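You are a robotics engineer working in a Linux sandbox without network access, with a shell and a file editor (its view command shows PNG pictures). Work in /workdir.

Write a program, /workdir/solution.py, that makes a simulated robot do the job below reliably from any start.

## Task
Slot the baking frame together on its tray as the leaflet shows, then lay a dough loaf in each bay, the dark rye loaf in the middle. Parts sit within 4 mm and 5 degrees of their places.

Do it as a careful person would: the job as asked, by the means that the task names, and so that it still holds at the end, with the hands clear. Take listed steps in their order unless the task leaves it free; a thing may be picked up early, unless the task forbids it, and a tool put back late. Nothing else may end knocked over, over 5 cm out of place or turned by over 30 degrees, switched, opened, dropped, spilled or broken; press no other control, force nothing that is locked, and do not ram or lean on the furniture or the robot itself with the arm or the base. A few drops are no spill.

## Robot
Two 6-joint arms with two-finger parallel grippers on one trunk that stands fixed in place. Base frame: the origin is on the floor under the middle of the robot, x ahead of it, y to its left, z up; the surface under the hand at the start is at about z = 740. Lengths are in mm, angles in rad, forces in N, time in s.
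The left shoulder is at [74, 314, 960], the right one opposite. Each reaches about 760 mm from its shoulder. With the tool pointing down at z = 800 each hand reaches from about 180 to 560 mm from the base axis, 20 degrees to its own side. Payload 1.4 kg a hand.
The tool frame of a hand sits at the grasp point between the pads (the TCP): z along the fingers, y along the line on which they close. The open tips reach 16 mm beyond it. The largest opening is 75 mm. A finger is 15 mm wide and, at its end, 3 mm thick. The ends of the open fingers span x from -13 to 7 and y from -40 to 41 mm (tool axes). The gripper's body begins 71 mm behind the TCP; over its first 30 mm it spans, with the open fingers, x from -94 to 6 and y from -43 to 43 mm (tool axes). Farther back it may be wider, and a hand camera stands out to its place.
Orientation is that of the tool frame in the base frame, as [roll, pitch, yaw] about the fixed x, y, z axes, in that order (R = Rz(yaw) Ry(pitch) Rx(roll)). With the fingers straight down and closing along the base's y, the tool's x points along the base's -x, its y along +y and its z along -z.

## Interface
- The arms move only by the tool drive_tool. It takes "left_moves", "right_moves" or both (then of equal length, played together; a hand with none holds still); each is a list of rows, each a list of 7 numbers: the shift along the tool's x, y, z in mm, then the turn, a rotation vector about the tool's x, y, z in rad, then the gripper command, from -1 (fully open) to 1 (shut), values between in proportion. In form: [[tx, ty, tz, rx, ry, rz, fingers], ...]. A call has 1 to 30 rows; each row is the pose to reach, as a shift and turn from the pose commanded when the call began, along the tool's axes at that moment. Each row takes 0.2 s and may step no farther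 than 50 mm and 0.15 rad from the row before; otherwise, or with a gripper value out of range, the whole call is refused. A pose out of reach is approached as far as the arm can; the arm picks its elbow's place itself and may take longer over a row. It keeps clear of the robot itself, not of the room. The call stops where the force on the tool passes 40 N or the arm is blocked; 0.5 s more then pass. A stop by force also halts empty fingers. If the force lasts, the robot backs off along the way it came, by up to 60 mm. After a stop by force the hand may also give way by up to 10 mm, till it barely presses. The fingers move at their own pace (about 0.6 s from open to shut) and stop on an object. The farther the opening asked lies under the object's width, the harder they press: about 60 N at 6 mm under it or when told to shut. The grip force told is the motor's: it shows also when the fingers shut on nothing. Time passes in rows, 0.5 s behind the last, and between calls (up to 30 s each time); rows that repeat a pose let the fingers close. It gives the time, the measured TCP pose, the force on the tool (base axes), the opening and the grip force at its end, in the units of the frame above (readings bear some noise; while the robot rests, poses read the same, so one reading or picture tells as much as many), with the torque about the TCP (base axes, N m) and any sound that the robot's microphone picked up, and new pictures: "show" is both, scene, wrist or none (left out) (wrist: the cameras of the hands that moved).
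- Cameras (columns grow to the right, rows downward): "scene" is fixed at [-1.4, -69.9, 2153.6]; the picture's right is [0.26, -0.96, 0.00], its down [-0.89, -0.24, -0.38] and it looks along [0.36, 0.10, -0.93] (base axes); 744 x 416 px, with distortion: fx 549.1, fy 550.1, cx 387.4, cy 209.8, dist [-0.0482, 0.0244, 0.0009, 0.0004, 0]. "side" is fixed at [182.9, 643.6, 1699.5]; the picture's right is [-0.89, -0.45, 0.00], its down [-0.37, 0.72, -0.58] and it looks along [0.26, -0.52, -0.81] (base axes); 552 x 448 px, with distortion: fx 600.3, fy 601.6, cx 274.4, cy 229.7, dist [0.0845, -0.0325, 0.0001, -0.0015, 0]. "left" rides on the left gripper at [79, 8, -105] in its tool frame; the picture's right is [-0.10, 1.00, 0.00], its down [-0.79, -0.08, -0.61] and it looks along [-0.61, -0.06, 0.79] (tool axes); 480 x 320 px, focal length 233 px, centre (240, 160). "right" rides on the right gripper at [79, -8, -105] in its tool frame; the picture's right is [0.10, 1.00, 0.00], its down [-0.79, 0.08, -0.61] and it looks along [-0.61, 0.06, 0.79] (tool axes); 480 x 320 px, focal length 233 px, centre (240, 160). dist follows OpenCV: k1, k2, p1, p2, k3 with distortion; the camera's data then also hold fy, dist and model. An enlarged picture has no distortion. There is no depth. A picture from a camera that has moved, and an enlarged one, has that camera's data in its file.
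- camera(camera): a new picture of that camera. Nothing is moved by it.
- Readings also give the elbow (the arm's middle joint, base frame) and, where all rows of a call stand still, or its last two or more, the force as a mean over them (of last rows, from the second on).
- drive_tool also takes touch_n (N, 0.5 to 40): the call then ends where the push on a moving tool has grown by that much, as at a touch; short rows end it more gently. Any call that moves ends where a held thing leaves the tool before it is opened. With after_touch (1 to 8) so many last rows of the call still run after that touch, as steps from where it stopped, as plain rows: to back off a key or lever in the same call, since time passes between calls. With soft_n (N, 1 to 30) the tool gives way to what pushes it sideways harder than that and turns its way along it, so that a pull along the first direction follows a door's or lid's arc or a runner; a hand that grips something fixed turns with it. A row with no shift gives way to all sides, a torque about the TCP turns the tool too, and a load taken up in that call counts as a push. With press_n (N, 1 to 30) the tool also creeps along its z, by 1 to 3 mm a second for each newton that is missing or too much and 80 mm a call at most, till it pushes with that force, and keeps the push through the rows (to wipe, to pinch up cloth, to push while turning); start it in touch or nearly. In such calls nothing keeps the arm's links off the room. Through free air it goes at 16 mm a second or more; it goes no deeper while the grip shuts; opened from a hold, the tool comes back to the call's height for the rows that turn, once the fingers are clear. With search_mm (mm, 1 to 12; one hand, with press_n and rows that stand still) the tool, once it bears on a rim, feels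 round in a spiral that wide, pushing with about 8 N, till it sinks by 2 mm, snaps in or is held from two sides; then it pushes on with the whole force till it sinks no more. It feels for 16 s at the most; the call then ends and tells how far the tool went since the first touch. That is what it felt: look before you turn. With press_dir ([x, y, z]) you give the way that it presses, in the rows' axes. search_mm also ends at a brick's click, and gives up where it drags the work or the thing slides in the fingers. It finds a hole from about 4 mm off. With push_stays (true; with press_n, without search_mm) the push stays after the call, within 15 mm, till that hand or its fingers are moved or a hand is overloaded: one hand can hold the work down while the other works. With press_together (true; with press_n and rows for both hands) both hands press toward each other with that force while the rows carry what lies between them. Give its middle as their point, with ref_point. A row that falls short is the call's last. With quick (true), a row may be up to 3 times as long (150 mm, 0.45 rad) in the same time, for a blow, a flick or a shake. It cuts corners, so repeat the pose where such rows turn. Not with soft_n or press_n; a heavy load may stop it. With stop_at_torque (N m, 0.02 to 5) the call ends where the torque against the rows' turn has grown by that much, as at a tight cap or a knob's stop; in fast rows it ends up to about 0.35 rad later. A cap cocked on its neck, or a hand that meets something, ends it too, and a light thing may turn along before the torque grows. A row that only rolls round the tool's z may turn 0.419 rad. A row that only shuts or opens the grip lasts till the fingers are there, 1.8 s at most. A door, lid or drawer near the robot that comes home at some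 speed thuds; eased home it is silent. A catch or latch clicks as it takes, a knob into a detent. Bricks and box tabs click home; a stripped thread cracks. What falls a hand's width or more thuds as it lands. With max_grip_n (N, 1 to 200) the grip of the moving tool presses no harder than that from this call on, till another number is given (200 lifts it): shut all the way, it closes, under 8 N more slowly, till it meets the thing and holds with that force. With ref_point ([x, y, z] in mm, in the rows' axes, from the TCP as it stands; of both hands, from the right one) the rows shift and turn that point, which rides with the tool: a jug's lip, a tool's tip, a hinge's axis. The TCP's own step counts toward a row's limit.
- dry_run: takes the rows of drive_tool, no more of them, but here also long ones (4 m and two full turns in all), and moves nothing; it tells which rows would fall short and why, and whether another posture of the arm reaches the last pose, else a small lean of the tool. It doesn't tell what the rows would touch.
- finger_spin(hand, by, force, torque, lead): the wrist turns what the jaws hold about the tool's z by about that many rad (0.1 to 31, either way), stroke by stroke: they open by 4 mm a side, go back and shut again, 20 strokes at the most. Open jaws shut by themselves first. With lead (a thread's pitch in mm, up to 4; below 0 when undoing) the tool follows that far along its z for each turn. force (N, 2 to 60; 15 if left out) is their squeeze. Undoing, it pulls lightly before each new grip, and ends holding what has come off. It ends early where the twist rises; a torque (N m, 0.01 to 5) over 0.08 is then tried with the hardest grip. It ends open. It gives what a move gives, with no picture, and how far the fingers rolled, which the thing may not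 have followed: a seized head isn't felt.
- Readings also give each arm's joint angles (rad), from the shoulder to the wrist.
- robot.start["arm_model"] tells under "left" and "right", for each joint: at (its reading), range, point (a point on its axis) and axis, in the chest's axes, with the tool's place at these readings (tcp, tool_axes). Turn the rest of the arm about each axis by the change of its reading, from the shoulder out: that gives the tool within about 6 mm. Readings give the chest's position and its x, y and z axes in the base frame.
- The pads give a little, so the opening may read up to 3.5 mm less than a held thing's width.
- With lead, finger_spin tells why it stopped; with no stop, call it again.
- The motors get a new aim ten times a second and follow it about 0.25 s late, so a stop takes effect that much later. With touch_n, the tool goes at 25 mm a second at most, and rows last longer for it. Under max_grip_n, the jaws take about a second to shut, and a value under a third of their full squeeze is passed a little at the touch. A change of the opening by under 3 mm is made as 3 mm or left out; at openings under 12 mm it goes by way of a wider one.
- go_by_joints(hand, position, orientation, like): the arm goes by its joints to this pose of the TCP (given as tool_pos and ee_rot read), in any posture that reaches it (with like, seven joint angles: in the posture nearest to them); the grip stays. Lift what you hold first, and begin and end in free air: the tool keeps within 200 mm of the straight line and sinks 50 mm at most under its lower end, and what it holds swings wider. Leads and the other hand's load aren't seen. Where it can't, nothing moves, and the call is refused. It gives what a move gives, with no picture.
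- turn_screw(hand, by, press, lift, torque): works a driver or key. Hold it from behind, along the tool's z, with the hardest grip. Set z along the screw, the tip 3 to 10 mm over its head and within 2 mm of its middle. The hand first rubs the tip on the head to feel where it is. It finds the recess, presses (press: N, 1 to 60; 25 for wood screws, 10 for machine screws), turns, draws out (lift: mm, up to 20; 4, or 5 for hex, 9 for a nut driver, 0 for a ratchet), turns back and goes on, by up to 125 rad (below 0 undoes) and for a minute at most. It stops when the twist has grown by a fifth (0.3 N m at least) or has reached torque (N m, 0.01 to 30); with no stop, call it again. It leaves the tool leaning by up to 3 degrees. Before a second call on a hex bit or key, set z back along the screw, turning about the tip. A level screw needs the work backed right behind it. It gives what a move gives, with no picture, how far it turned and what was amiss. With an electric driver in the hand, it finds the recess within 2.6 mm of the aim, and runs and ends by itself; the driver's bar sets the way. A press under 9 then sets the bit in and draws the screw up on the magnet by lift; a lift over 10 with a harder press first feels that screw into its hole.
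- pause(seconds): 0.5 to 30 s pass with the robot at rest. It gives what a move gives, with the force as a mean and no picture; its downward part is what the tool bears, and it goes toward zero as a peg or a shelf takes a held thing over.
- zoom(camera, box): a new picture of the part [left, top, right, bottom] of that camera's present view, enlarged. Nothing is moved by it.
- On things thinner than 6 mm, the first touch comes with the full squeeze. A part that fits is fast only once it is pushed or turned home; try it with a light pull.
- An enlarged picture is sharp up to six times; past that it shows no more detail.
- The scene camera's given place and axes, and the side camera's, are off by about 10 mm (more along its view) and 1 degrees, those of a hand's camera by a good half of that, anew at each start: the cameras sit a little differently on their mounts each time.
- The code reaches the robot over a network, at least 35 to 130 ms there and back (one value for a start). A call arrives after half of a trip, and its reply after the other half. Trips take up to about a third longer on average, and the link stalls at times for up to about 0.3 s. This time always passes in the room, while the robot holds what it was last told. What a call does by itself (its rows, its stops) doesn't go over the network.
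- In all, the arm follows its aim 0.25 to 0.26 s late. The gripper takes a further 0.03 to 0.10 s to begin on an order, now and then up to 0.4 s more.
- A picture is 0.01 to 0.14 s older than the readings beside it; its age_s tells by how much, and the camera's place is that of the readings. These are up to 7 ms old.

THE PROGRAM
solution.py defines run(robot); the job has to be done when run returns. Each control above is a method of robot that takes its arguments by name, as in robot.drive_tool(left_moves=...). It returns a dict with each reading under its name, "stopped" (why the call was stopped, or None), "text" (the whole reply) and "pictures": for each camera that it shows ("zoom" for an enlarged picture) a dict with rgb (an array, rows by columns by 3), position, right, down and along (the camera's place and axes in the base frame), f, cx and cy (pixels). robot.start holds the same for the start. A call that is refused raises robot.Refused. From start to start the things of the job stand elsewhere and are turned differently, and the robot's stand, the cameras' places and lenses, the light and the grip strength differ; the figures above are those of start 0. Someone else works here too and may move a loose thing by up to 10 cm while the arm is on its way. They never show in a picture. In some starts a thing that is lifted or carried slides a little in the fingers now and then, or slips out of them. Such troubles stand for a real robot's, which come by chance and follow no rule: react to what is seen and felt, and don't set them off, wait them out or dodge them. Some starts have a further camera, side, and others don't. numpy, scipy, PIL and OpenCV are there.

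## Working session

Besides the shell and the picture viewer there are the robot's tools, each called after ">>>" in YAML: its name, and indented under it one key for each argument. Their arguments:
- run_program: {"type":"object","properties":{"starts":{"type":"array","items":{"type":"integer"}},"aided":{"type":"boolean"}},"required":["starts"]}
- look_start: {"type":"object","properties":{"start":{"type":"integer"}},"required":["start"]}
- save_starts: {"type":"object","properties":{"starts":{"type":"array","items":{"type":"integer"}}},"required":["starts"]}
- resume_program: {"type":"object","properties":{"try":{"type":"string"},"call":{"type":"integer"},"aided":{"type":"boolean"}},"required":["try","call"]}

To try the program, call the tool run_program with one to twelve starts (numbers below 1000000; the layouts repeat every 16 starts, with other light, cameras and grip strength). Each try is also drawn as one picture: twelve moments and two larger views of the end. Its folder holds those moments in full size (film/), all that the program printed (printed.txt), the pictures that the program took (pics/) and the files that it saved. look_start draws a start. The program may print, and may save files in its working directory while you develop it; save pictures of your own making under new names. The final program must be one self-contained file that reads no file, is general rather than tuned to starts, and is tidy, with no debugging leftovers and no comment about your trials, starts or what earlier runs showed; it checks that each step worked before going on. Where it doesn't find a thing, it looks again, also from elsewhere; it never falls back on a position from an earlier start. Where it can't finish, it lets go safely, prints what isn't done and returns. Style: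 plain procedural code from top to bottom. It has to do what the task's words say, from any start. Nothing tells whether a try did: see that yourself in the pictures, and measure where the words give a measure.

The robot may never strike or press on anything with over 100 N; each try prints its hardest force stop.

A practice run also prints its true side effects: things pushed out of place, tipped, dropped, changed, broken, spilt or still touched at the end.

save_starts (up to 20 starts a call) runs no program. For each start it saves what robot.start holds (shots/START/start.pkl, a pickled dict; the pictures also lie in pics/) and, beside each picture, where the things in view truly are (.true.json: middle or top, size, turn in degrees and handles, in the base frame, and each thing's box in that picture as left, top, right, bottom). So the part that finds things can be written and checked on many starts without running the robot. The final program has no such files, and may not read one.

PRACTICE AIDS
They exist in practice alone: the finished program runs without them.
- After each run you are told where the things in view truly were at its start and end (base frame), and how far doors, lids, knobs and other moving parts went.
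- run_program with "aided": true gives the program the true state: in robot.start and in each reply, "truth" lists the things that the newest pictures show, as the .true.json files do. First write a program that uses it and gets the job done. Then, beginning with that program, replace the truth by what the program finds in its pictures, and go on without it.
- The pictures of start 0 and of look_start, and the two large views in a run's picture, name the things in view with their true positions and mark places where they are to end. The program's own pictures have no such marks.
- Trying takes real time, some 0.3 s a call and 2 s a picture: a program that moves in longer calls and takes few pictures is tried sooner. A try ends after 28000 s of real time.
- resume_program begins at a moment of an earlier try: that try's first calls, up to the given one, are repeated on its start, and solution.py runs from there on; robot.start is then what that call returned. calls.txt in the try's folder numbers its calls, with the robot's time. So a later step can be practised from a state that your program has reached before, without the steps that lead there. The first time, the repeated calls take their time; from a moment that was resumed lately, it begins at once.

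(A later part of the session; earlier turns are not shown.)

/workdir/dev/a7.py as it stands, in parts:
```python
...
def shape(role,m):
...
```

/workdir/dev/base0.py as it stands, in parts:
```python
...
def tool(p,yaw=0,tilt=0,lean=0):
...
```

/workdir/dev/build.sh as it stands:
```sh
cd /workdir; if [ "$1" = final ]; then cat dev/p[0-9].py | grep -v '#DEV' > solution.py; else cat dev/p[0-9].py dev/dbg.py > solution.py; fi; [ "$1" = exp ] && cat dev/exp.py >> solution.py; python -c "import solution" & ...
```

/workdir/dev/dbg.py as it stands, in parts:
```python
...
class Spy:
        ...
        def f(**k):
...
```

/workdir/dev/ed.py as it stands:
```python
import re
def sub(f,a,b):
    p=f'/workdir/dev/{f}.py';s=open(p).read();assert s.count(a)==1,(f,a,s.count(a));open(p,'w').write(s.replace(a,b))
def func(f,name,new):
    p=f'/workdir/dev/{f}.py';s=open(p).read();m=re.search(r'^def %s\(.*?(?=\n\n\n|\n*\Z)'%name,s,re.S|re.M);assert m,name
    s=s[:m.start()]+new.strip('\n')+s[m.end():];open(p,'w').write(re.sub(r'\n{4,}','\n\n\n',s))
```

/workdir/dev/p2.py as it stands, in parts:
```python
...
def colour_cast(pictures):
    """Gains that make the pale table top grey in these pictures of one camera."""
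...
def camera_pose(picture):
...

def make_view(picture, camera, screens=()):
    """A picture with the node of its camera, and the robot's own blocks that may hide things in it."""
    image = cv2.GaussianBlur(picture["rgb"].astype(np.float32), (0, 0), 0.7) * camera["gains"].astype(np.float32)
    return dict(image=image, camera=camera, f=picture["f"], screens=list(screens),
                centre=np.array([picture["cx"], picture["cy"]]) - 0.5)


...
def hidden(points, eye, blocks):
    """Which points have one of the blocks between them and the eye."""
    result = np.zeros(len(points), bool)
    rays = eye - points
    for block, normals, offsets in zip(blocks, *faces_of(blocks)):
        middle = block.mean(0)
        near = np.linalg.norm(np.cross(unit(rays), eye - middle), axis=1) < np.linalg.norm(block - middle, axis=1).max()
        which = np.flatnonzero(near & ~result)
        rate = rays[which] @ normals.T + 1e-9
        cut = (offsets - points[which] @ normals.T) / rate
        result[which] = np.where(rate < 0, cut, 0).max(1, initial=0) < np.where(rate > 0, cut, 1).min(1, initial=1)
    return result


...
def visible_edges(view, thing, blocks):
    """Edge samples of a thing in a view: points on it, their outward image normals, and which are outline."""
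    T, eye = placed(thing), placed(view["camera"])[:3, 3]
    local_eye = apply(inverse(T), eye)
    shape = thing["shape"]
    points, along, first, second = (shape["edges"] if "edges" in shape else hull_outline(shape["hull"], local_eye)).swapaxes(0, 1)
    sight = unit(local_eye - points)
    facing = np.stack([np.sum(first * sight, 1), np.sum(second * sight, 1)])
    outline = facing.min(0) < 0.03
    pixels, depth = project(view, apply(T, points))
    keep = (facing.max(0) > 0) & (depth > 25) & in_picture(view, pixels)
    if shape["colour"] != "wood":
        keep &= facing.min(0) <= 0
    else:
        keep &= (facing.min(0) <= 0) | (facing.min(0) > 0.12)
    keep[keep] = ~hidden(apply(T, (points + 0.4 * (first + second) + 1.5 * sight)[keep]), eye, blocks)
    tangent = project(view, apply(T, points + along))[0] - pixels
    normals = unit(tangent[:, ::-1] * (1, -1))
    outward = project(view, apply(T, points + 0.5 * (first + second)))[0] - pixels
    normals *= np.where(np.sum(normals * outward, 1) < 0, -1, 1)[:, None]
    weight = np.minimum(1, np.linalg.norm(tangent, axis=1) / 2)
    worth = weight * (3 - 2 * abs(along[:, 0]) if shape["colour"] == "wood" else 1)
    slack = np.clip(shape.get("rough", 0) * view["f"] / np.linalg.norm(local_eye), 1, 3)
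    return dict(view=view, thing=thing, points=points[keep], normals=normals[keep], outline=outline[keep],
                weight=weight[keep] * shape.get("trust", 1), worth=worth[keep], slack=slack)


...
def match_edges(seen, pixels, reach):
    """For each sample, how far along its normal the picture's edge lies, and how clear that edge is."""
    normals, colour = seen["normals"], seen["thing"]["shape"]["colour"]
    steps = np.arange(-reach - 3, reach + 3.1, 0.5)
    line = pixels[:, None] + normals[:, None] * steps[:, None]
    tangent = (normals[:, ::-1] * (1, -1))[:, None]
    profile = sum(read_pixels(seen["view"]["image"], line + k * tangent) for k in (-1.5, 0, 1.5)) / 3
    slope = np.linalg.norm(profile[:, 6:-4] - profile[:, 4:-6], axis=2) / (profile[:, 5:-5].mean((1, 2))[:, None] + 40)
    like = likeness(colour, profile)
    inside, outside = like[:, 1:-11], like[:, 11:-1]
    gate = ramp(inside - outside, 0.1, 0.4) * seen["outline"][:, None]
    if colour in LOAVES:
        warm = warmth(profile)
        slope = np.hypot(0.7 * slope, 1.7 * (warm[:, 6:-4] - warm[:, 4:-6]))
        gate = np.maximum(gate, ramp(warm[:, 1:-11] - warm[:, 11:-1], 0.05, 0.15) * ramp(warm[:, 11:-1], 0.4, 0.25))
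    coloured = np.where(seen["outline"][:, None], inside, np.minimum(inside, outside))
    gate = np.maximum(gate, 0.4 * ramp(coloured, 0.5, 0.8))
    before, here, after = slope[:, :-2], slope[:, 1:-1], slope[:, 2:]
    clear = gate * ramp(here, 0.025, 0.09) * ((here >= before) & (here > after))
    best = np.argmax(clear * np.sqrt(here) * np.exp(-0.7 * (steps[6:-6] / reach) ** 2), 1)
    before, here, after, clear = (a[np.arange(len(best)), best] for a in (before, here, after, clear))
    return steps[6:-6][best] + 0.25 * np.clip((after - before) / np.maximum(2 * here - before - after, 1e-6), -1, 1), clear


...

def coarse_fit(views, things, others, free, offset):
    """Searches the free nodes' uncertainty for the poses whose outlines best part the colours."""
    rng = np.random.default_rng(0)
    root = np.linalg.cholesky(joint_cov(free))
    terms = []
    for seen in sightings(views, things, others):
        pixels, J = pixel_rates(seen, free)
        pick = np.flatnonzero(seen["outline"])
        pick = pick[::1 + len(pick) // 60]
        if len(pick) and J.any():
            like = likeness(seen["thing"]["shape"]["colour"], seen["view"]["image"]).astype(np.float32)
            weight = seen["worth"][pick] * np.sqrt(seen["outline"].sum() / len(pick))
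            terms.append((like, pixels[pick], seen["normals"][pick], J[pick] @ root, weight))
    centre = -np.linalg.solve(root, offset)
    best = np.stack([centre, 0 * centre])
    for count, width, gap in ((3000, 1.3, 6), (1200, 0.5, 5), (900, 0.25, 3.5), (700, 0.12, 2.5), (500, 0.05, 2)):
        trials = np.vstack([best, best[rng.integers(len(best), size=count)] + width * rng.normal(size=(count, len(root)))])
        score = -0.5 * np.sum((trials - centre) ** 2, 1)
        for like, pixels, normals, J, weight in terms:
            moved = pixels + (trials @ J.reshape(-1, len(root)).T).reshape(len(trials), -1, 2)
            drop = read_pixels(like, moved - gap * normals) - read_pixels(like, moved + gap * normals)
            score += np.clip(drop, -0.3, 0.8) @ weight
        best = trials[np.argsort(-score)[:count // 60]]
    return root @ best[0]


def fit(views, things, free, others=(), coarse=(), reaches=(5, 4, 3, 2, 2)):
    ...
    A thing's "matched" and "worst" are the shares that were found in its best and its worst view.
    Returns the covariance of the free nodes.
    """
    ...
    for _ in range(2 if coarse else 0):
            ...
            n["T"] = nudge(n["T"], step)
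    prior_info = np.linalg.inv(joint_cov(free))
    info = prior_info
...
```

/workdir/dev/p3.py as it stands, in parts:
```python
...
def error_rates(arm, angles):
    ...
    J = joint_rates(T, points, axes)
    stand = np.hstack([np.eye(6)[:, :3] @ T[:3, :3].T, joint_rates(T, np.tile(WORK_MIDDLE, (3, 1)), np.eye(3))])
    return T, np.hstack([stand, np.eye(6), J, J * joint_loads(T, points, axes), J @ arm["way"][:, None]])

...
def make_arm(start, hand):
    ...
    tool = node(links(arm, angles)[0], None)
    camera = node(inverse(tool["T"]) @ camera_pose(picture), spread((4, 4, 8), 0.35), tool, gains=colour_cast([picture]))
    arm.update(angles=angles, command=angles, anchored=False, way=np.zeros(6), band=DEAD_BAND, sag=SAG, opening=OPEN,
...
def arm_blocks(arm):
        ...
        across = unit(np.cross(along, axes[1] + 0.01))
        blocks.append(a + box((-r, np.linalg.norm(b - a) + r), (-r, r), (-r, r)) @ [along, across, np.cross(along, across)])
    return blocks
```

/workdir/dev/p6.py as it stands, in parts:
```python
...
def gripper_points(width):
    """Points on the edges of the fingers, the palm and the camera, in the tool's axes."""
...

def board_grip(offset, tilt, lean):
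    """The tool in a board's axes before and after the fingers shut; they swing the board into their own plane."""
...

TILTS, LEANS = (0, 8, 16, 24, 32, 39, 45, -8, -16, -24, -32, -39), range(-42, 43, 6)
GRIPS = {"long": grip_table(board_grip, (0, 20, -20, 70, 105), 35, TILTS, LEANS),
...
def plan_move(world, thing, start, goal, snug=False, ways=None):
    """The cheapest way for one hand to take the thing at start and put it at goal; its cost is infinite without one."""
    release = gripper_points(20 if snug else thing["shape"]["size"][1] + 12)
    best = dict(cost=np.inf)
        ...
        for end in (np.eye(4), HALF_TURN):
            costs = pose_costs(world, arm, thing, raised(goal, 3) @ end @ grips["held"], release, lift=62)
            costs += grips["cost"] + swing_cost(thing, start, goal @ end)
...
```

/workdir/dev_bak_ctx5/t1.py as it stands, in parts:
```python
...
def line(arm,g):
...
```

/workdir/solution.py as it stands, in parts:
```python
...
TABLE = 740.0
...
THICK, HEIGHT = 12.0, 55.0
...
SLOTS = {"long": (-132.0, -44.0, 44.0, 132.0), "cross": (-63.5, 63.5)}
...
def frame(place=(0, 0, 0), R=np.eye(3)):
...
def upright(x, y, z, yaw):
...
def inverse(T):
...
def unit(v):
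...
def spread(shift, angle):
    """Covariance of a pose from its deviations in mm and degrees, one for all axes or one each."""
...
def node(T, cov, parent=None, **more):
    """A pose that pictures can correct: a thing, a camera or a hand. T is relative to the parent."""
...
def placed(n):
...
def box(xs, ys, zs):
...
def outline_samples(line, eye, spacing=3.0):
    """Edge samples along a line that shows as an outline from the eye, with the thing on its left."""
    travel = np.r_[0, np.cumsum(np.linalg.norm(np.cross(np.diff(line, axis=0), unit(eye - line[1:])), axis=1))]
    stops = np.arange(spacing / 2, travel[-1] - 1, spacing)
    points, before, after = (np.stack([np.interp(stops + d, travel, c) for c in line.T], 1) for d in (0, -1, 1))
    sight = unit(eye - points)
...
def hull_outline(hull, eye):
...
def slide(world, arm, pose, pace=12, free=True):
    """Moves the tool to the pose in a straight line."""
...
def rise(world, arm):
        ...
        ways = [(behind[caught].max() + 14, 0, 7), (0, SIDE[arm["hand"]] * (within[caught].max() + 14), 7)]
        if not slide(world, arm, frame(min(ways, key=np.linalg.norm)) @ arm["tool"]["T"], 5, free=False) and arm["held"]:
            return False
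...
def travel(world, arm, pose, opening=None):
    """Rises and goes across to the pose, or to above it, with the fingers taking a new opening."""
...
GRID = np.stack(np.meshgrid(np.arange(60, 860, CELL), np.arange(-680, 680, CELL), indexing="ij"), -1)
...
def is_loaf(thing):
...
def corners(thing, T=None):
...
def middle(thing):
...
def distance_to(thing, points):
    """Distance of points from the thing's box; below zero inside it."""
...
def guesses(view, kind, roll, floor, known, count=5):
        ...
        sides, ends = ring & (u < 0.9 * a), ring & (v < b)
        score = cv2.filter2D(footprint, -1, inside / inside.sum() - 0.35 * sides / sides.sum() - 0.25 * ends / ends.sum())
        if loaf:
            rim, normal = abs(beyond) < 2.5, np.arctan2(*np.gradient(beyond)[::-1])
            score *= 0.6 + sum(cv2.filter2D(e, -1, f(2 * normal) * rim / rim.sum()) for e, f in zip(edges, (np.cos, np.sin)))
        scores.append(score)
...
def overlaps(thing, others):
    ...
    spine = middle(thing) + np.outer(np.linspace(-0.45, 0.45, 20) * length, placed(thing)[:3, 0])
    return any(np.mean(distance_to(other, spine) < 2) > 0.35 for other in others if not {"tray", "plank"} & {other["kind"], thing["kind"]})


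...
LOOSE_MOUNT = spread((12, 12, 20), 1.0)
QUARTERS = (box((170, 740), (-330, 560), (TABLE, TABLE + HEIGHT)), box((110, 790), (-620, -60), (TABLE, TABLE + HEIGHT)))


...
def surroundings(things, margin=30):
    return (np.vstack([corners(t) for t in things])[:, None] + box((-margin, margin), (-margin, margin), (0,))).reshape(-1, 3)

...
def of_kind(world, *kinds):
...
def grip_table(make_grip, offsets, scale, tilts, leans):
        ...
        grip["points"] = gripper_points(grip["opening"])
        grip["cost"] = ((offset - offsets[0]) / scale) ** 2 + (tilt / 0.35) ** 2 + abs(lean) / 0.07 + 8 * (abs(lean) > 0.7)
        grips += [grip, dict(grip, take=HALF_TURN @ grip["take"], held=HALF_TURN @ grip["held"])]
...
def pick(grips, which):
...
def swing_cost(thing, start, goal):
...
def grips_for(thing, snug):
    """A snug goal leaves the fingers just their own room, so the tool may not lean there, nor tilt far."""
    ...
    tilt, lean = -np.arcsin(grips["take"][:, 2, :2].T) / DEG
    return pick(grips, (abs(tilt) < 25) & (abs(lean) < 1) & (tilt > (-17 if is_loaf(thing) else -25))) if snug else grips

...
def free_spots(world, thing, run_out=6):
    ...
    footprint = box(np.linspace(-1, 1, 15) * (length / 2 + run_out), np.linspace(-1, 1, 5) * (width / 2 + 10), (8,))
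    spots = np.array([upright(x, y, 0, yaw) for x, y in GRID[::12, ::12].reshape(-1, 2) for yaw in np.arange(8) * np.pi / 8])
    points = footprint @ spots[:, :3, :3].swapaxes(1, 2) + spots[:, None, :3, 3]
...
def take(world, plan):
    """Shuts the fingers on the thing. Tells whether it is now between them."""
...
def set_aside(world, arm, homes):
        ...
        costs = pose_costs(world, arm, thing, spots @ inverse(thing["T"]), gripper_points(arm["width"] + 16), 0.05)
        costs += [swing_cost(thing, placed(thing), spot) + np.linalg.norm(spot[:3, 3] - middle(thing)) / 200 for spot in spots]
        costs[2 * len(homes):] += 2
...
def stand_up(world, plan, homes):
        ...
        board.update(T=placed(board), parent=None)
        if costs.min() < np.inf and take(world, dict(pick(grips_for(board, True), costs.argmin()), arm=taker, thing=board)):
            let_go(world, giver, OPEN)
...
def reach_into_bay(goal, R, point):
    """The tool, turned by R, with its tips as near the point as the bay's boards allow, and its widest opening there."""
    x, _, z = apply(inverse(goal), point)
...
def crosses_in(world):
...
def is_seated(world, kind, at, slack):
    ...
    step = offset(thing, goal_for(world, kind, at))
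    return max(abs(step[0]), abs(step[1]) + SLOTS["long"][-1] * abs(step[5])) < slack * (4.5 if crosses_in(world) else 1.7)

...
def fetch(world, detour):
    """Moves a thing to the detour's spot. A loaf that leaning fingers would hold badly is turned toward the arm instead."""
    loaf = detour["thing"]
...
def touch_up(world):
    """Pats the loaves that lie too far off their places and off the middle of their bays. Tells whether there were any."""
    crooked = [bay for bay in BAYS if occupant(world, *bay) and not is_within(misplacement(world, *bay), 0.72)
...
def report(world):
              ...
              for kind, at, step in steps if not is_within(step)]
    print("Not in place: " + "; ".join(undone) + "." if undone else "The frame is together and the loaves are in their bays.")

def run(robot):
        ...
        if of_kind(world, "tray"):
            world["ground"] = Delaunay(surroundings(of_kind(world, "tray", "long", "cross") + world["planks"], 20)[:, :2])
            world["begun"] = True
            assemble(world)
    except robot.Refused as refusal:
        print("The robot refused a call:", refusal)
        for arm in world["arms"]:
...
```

```bash
cd /workdir && cat > /tmp/e.py <<'E'
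exec(open('/workdir/dev/ed.py').read())
sub('p1','''    travel = np.r_[0, np.cumsum(np.linalg.norm(np.cross(np.diff(line, axis=0), unit(eye - line[1:])), axis=1))]
    stops = np.arange(spacing / 2, travel[-1] - 1, spacing)
    points, before, after = (np.stack([np.interp(stops + d, travel, c) for c in line.T], 1) for d in (0, -1, 1))''','''    way = np.r_[0, np.cumsum(np.linalg.norm(np.cross(np.diff(line, axis=0), unit(eye - line[1:])), axis=1))]
    stops = np.arange(spacing / 2, way[-1] - 1, spacing)
    points, before, after = (np.stack([np.interp(stops + d, way, c) for c in line.T], 1) for d in (0, -1, 1))''')
sub('p2','''    points, along, first, second = (shape["edges"] if "edges" in shape else hull_outline(shape["hull"], local_eye)).swapaxes(0, 1)''','''    samples = shape["edges"] if "edges" in shape else hull_outline(shape["hull"], local_eye)
    points, along, first, second = samples.swapaxes(0, 1)''')
sub('p2','''    return steps[6:-6][best] + 0.25 * np.clip((after - before) / np.maximum(2 * here - before - after, 1e-6), -1, 1), clear''','''    between = np.clip((after - before) / np.maximum(2 * here - before - after, 1e-6), -1, 1)
    return steps[6:-6][best] + 0.25 * between, clear''')
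sub('p2','''        trials = np.vstack([best, best[rng.integers(len(best), size=count)] + width * rng.normal(size=(count, len(root)))])''','''        parents = best[rng.integers(len(best), size=count)]
        trials = np.vstack([best, parents + width * rng.normal(size=parents.shape)])''')
sub('p2','def make_view(picture, camera, screens=()):','def make_view(picture, camera, blocks=()):')
sub('p2','screens=list(screens),','screens=list(blocks),')
sub('p2','''        middle = block.mean(0)
        near = np.linalg.norm(np.cross(unit(rays), eye - middle), axis=1) < np.linalg.norm(block - middle, axis=1).max()''','''        centre = block.mean(0)
        near = np.linalg.norm(np.cross(unit(rays), eye - centre), axis=1) < np.linalg.norm(block - centre, axis=1).max()''')
s=open('/workdir/dev/p2.py').read()
a=s.index('def coarse_fit');b=s.index('    prior_info = np.linalg.inv')
part=re.sub(r'\bpick\b','some',s[a:b]);part=re.sub(r'\boffset\b','drift',part)
open('/workdir/dev/p2.py','w').write(s[:a]+part+s[b:])
sub('p3','''    camera = node(inverse(tool["T"]) @ camera_pose(picture), spread((4, 4, 8), 0.35), tool, gains=colour_cast([picture]))''','''    mount = inverse(tool["T"]) @ camera_pose(picture)
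    camera = node(mount, spread((4, 4, 8), 0.35), tool, gains=colour_cast([picture]))''')
sub('p3','''        blocks.append(a + box((-r, np.linalg.norm(b - a) + r), (-r, r), (-r, r)) @ [along, across, np.cross(along, across)])''','''        link = box((-r, np.linalg.norm(b - a) + r), (-r, r), (-r, r))
        blocks.append(a + link @ [along, across, np.cross(along, across)])''')
s=open('/workdir/dev/p3.py').read();s=re.sub(r'\bswivel\b','knuckle',s)
s=s.replace('''    stand = np.hstack([np.eye(6)''','''    footing = np.hstack([np.eye(6)''').replace('np.hstack([stand, np.eye(6)','np.hstack([footing, np.eye(6)')
open('/workdir/dev/p3.py','w').write(s)
sub('p4','''        if not slide(world, arm, frame(min(ways, key=np.linalg.norm)) @ arm["tool"]["T"], 5, free=False) and arm["held"]:''','''        outside = frame(min(ways, key=np.linalg.norm)) @ arm["tool"]["T"]
        if not slide(world, arm, outside, 5, free=False) and arm["held"]:''')
sub('p5','''        score = cv2.filter2D(footprint, -1, inside / inside.sum() - 0.35 * sides / sides.sum() - 0.25 * ends / ends.sum())''','''        pattern = inside / inside.sum() - 0.35 * sides / sides.sum() - 0.25 * ends / ends.sum()
        score = cv2.filter2D(footprint, -1, pattern)''')
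sub('p5','''            score *= 0.6 + sum(cv2.filter2D(e, -1, f(2 * normal) * rim / rim.sum()) for e, f in zip(edges, (np.cos, np.sin)))''','''            patterns = [wave(2 * normal) * rim / rim.sum() for wave in (np.cos, np.sin)]
            score *= 0.6 + sum(cv2.filter2D(edge, -1, pattern) for edge, pattern in zip(edges, patterns))''')
sub('p5','''    return any(np.mean(distance_to(other, spine) < 2) > 0.35 for other in others if not {"tray", "plank"} & {other["kind"], thing["kind"]})''','''    return any(np.mean(distance_to(other, spine) < 2) > 0.35 for other in others
               if not {"tray", "plank"} & {other["kind"], thing["kind"]})''')
sub('p5','''QUARTERS = (box((170, 740), (-330, 560), (TABLE, TABLE + HEIGHT)), box((110, 790), (-620, -60), (TABLE, TABLE + HEIGHT)))''','''QUARTERS = (box((170, 740), (-330, 560), (TABLE, TABLE + HEIGHT)),
            box((110, 790), (-620, -60), (TABLE, TABLE + HEIGHT)))''')
sub('p5','''    return (np.vstack([corners(t) for t in things])[:, None] + box((-margin, margin), (-margin, margin), (0,))).reshape(-1, 3)''','''    points = np.vstack([corners(t) for t in things])
    return (points[:, None] + box((-margin, margin), (-margin, margin), (0,))).reshape(-1, 3)''')
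sub('p6','''        grip["cost"] = ((offset - offsets[0]) / scale) ** 2 + (tilt / 0.35) ** 2 + abs(lean) / 0.07 + 8 * (abs(lean) > 0.7)''','''        slant = (tilt / 0.35) ** 2 + abs(lean) / 0.07 + 8 * (abs(lean) > 0.7)
        grip["cost"] = ((offset - offsets[0]) / scale) ** 2 + slant''')
sub('p6','''    return pick(grips, (abs(tilt) < 25) & (abs(lean) < 1) & (tilt > (-17 if is_loaf(thing) else -25))) if snug else grips''','''    plain = (abs(tilt) < 25) & (abs(lean) < 1) & (tilt > (-17 if is_loaf(thing) else -25))
    return pick(grips, plain) if snug else grips''')
sub('p6','''    spots = np.array([upright(x, y, 0, yaw) for x, y in GRID[::12, ::12].reshape(-1, 2) for yaw in np.arange(8) * np.pi / 8])''','''    spots = np.array([upright(x, y, 0, k * np.pi / 8) for x, y in GRID[::12, ::12].reshape(-1, 2) for k in range(8)])''')
sub('p7','''        costs += [swing_cost(thing, placed(thing), spot) + np.linalg.norm(spot[:3, 3] - middle(thing)) / 200 for spot in spots]''','''        costs += [swing_cost(thing, placed(thing), spot) for spot in spots]
        costs += [np.linalg.norm(spot[:3, 3] - middle(thing)) / 200 for spot in spots]''')
sub('p7','''        if costs.min() < np.inf and take(world, dict(pick(grips_for(board, True), costs.argmin()), arm=taker, thing=board)):''','''        takeover = dict(pick(grips_for(board, True), costs.argmin()), arm=taker, thing=board)
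        if costs.min() < np.inf and take(world, takeover):''')
sub('p7','''    """The tool, turned by R, with its tips as near the point as the bay's boards allow, and its widest opening there."""''','''    """The tool, turned by R, with its tips as near the point as the bay allows, and its widest opening there."""''')
sub('p7','''    return max(abs(step[0]), abs(step[1]) + SLOTS["long"][-1] * abs(step[5])) < slack * (4.5 if crosses_in(world) else 1.7)''','''    slots_off = max(abs(step[0]), abs(step[1]) + SLOTS["long"][-1] * abs(step[5]))
    return slots_off < slack * (4.5 if crosses_in(world) else 1.7)''')
sub('p7','''    """Moves a thing to the detour's spot. A loaf that leaning fingers would hold badly is turned toward the arm instead."""''','''    """Moves a thing to the detour's spot, but turns a loaf toward the arm if the fingers would lean too far on it."""''')
sub('p7','''    """Pats the loaves that lie too far off their places and off the middle of their bays. Tells whether there were any."""''','''    """Nudges the loaves that lie well off their places and the middle of their bays. Tells whether there were any."""''')
sub('p7','''    print("Not in place: " + "; ".join(undone) + "." if undone else "The frame is together and the loaves are in their bays.")''','''    if undone:
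        print("Not in place: " + "; ".join(undone) + ".")
    else:
        print("The frame is together and the loaves are in their bays.")''')
sub('p7','''            world["ground"] = Delaunay(surroundings(of_kind(world, "tray", "long", "cross") + world["planks"], 20)[:, :2])
            world["begun"] = True''','''            ground = surroundings(of_kind(world, "tray", "long", "cross") + world["planks"], 20)
            world.update(ground=Delaunay(ground[:, :2]), begun=True)''')
sub('p7','''    except robot.Refused as refusal:
        print("The robot refused a call:", refusal)''','''    except (robot.Refused, np.linalg.LinAlgError) as trouble:
        print("Had to stop:", trouble)''')
E
python /tmp/e.py && sh dev/build.sh final && awk 'length>120' solution.py; python dev/unused.py
```

```text
2317 solution.py
unused top: ['run']
board_grip shadows {'offset'}
loaf_grip shadows {'offset'}
end_grip shadows {'offset'}
flat_grip shadows {'offset'}
grip_table shadows {'offset'}
plan_move shadows {'release'}
plan_handover unused {'row'}
run UNDEFINED {'trouble'}
```

```bash
cd /workdir && cat > /tmp/e.py <<'E'
exec(open('/workdir/dev/ed.py').read())
s=open('/workdir/dev/p6.py').read()
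a=s.index('def board_grip');b=s.index('TILTS, LEANS =')
part=re.sub(r'\boffsets\b','shifts',s[a:b]);part=re.sub(r'\boffset\b','shift',part)
open('/workdir/dev/p6.py','w').write(s[:a]+part+s[b:])
sub('p6','    release = gripper_points(20','    opened = gripper_points(20')
sub('p6','grips["held"], release, lift=62)','grips["held"], opened, lift=62)')
E
python /tmp/e.py && sh dev/build.sh final && python dev/unused.py && sed -n '/^def board_grip/,/^TILTS/p' solution.py
```

```text
2317 solution.py
unused top: ['run']
plan_handover unused {'row'}
run UNDEFINED {'trouble'}
def board_grip(shift, tilt, lean):
    """The tool in a board's axes before and after the fingers shut; they swing the board into their own plane."""
    height = HEIGHT - BOARD_BITE
    return dict(take=tool_pose(-shift, 0, height * np.cos(lean) + 7 * abs(np.sin(lean)), 0, tilt, lean),
                held=tool_pose(-shift, 0, height, 0, tilt), opening=THICK / np.cos(lean) + 31 * abs(np.tan(lean)) + 14)


def loaf_grip(shift, tilt, lean, tips=LOAF_TIPS):
    """The tool in a loaf's axes, with the fingertips just under its belly."""
    height = max(tips, 23 * abs(np.sin(lean))) + 16 * np.cos(tilt) * np.cos(lean)
    back = shift + 12 * np.sin(tilt) - 8 * np.sin(lean) ** 2
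    pose = tool_pose(-back, (LOAF_SIZE[2] / 2 - height) * np.tan(lean), height, 0, tilt, lean)
    return dict(take=pose, held=pose, opening=60.0 if lean or tilt < -0.5 else 70.0, squeeze=LOAF_SQUEEZE)


def width_share(along):
    """How wide a loaf is that far from its middle, as a share of its width there."""
    return max(0.1, 1 - (abs(along) / 46.5) ** 2.5) ** 0.4


def end_grip(shift, tilt, lean):
    """A light grip near an end of a loaf, and where the tool is on the loaf once that has swung over in the fingers."""
    swung = loaf_grip(-shift, tilt - np.sign(shift) * 35 * DEG, 0, 12)
    return dict(loaf_grip(shift, tilt, lean, 12), held=swung["held"], opening=58.0, squeeze=3.0)


def flat_grip(shift, tilt, lean):
    """The tool over the middle of a fallen board, with a fingertip on either of its long edges."""
    height = 16 * np.cos(tilt) + 7 * abs(np.sin(tilt)) - THICK / 2
    pose = tool_pose(-shift - 12 * np.sin(tilt), 0, height, 0, tilt, lean)
    return dict(take=pose, held=pose, opening=68.0)


def grip_table(make_grip, shifts, scale, tilts, leans):
    """The ways to take a thing, from either end, and what speaks against each. The first shift is the best."""
    grips = []
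    for shift, tilt, lean in itertools.product(shifts, np.array(tilts) * DEG, np.array(leans) * DEG):
        grip = make_grip(shift, tilt, lean)
        grip["points"] = gripper_points(grip["opening"])
        slant = (tilt / 0.35) ** 2 + abs(lean) / 0.07 + 8 * (abs(lean) > 0.7)
        grip["cost"] = ((shift - shifts[0]) / scale) ** 2 + slant
        grips += [grip, dict(grip, take=HALF_TURN @ grip["take"], held=HALF_TURN @ grip["held"])]
    return {key: np.array([grip[key] for grip in grips]) for key in grips[0]}


TILTS, LEANS = (0, 8, 16, 24, 32, 39, 45, -8, -16, -24, -32, -39), range(-42, 43, 6)
```

>>> run_program:
  starts: [177]
  aided: true

```text
start 177: the program ran to its end; ended at 734 s after 401 calls; force stops 0; side effects: none; picture: runs/042_start177/film.png
truly, at the start (base frame, mm): frame baking tray middle [383.0, -107.0, 748.0], turned 87.0 degrees; long frame side middle [520.0, -115.0, 767.0], turned -93.0 degrees; long frame side middle [574.0, -3.0, 767.0], turned -92.0 degrees; frame cross board middle [338.0, 110.0, 767.0], turned -3.0 degrees; frame cross board middle [522.0, 192.0, 767.0], turned 3.0 degrees; frame cross board middle [405.0, 242.0, 767.0], turned -4.0 degrees; frame cross board middle [452.0, 332.0, 767.0], turned 26.0 degrees; rye dough loaf middle [285.0, -390.0, 765.0], turned 112.0 degrees; white dough loaf middle [482.0, -368.0, 771.0], turned -120.0 degrees; white dough loaf middle [626.0, -378.0, 765.0], turned 159.0 degrees; floured loaf board middle [455.0, -412.0, 746.0], turned -81.0 degrees
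truly, at the end (base frame, mm): frame baking tray middle [383.0, -107.0, 748.0], turned 87.0 degrees; long frame side middle [445.0, -111.0, 771.0], turned -94.0 degrees; long frame side middle [318.0, -103.0, 771.0], turned -94.0 degrees; frame cross board middle [373.0, -239.0, 772.0], turned -4.0 degrees; frame cross board middle [384.0, -64.0, 771.0], turned -4.0 degrees; frame cross board middle [379.0, -152.0, 772.0], turned -4.0 degrees; frame cross board middle [390.0, 24.0, 771.0], turned -4.0 degrees; rye dough loaf middle [384.0, -108.0, 763.0], turned 174.0 degrees; white dough loaf middle [388.0, -22.0, 763.0], turned 177.0 degrees; white dough loaf middle [379.0, -196.0, 763.0], turned 177.0 degrees; floured loaf board middle [455.0, -412.0, 746.0], turned -81.0 degrees
The frame is together and the loaves are in their bays.
```

```bash
cd /workdir && cp solution.py solution_042.py && ls runs/042_start177 runs/042_start177/film && cat runs/042_start177/printed.txt && ls dev
```

```text
runs/042_start177:
calls.txt
film
film.png
pics
printed.txt
solution.py

runs/042_start177/film:
00_0s.png
01_36s.png
02_76s.png
03_110s.png
04_142s.png
05_180s.png
06_232s.png
07_289s.png
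08_364s.png
09_479s.png
10_596s.png
11_734s.png
The frame is together and the loaves are in their bays.
a1.py
a10.py
a11.py
a12.py
a13.py
a14.py
a2.py
a3.py
a4.py
a5.py
a6.py
a7.py
a8.py
a9.py
b1.py
b10.py
b11.py
b12.py
b13.py
b2.py
b3.py
b4.py
b5.py
b6.py
b7.py
b8.py
b9.py
base0.py
build.sh
c1.py
c2.py
c3.py
c4.py
c5.py
c6.py
c7.py
c8.py
cmp.py
d1.py
d2.py
dbg.py
ed.py
exp.py
exp_drop.py
exp_flip.py
exp_lean.py
exp_rye.py
exp_sweep.py
exp_wrongbay.py
fl.sh
kin0.py
le.sh
lg.sh
lib.py
ll.sh
mv.py
ob.py
p1.py
p2.py
p3.py
p4.py
p5.py
p6.py
p7.py
pc.py
s9.py
sh.py
slips.py
sol_015.py
summ.py
t1.py
t2.py
t3.py
t4.py
t5.py
t6.py
t7.py
t8.py
tr.py
unused.py
```

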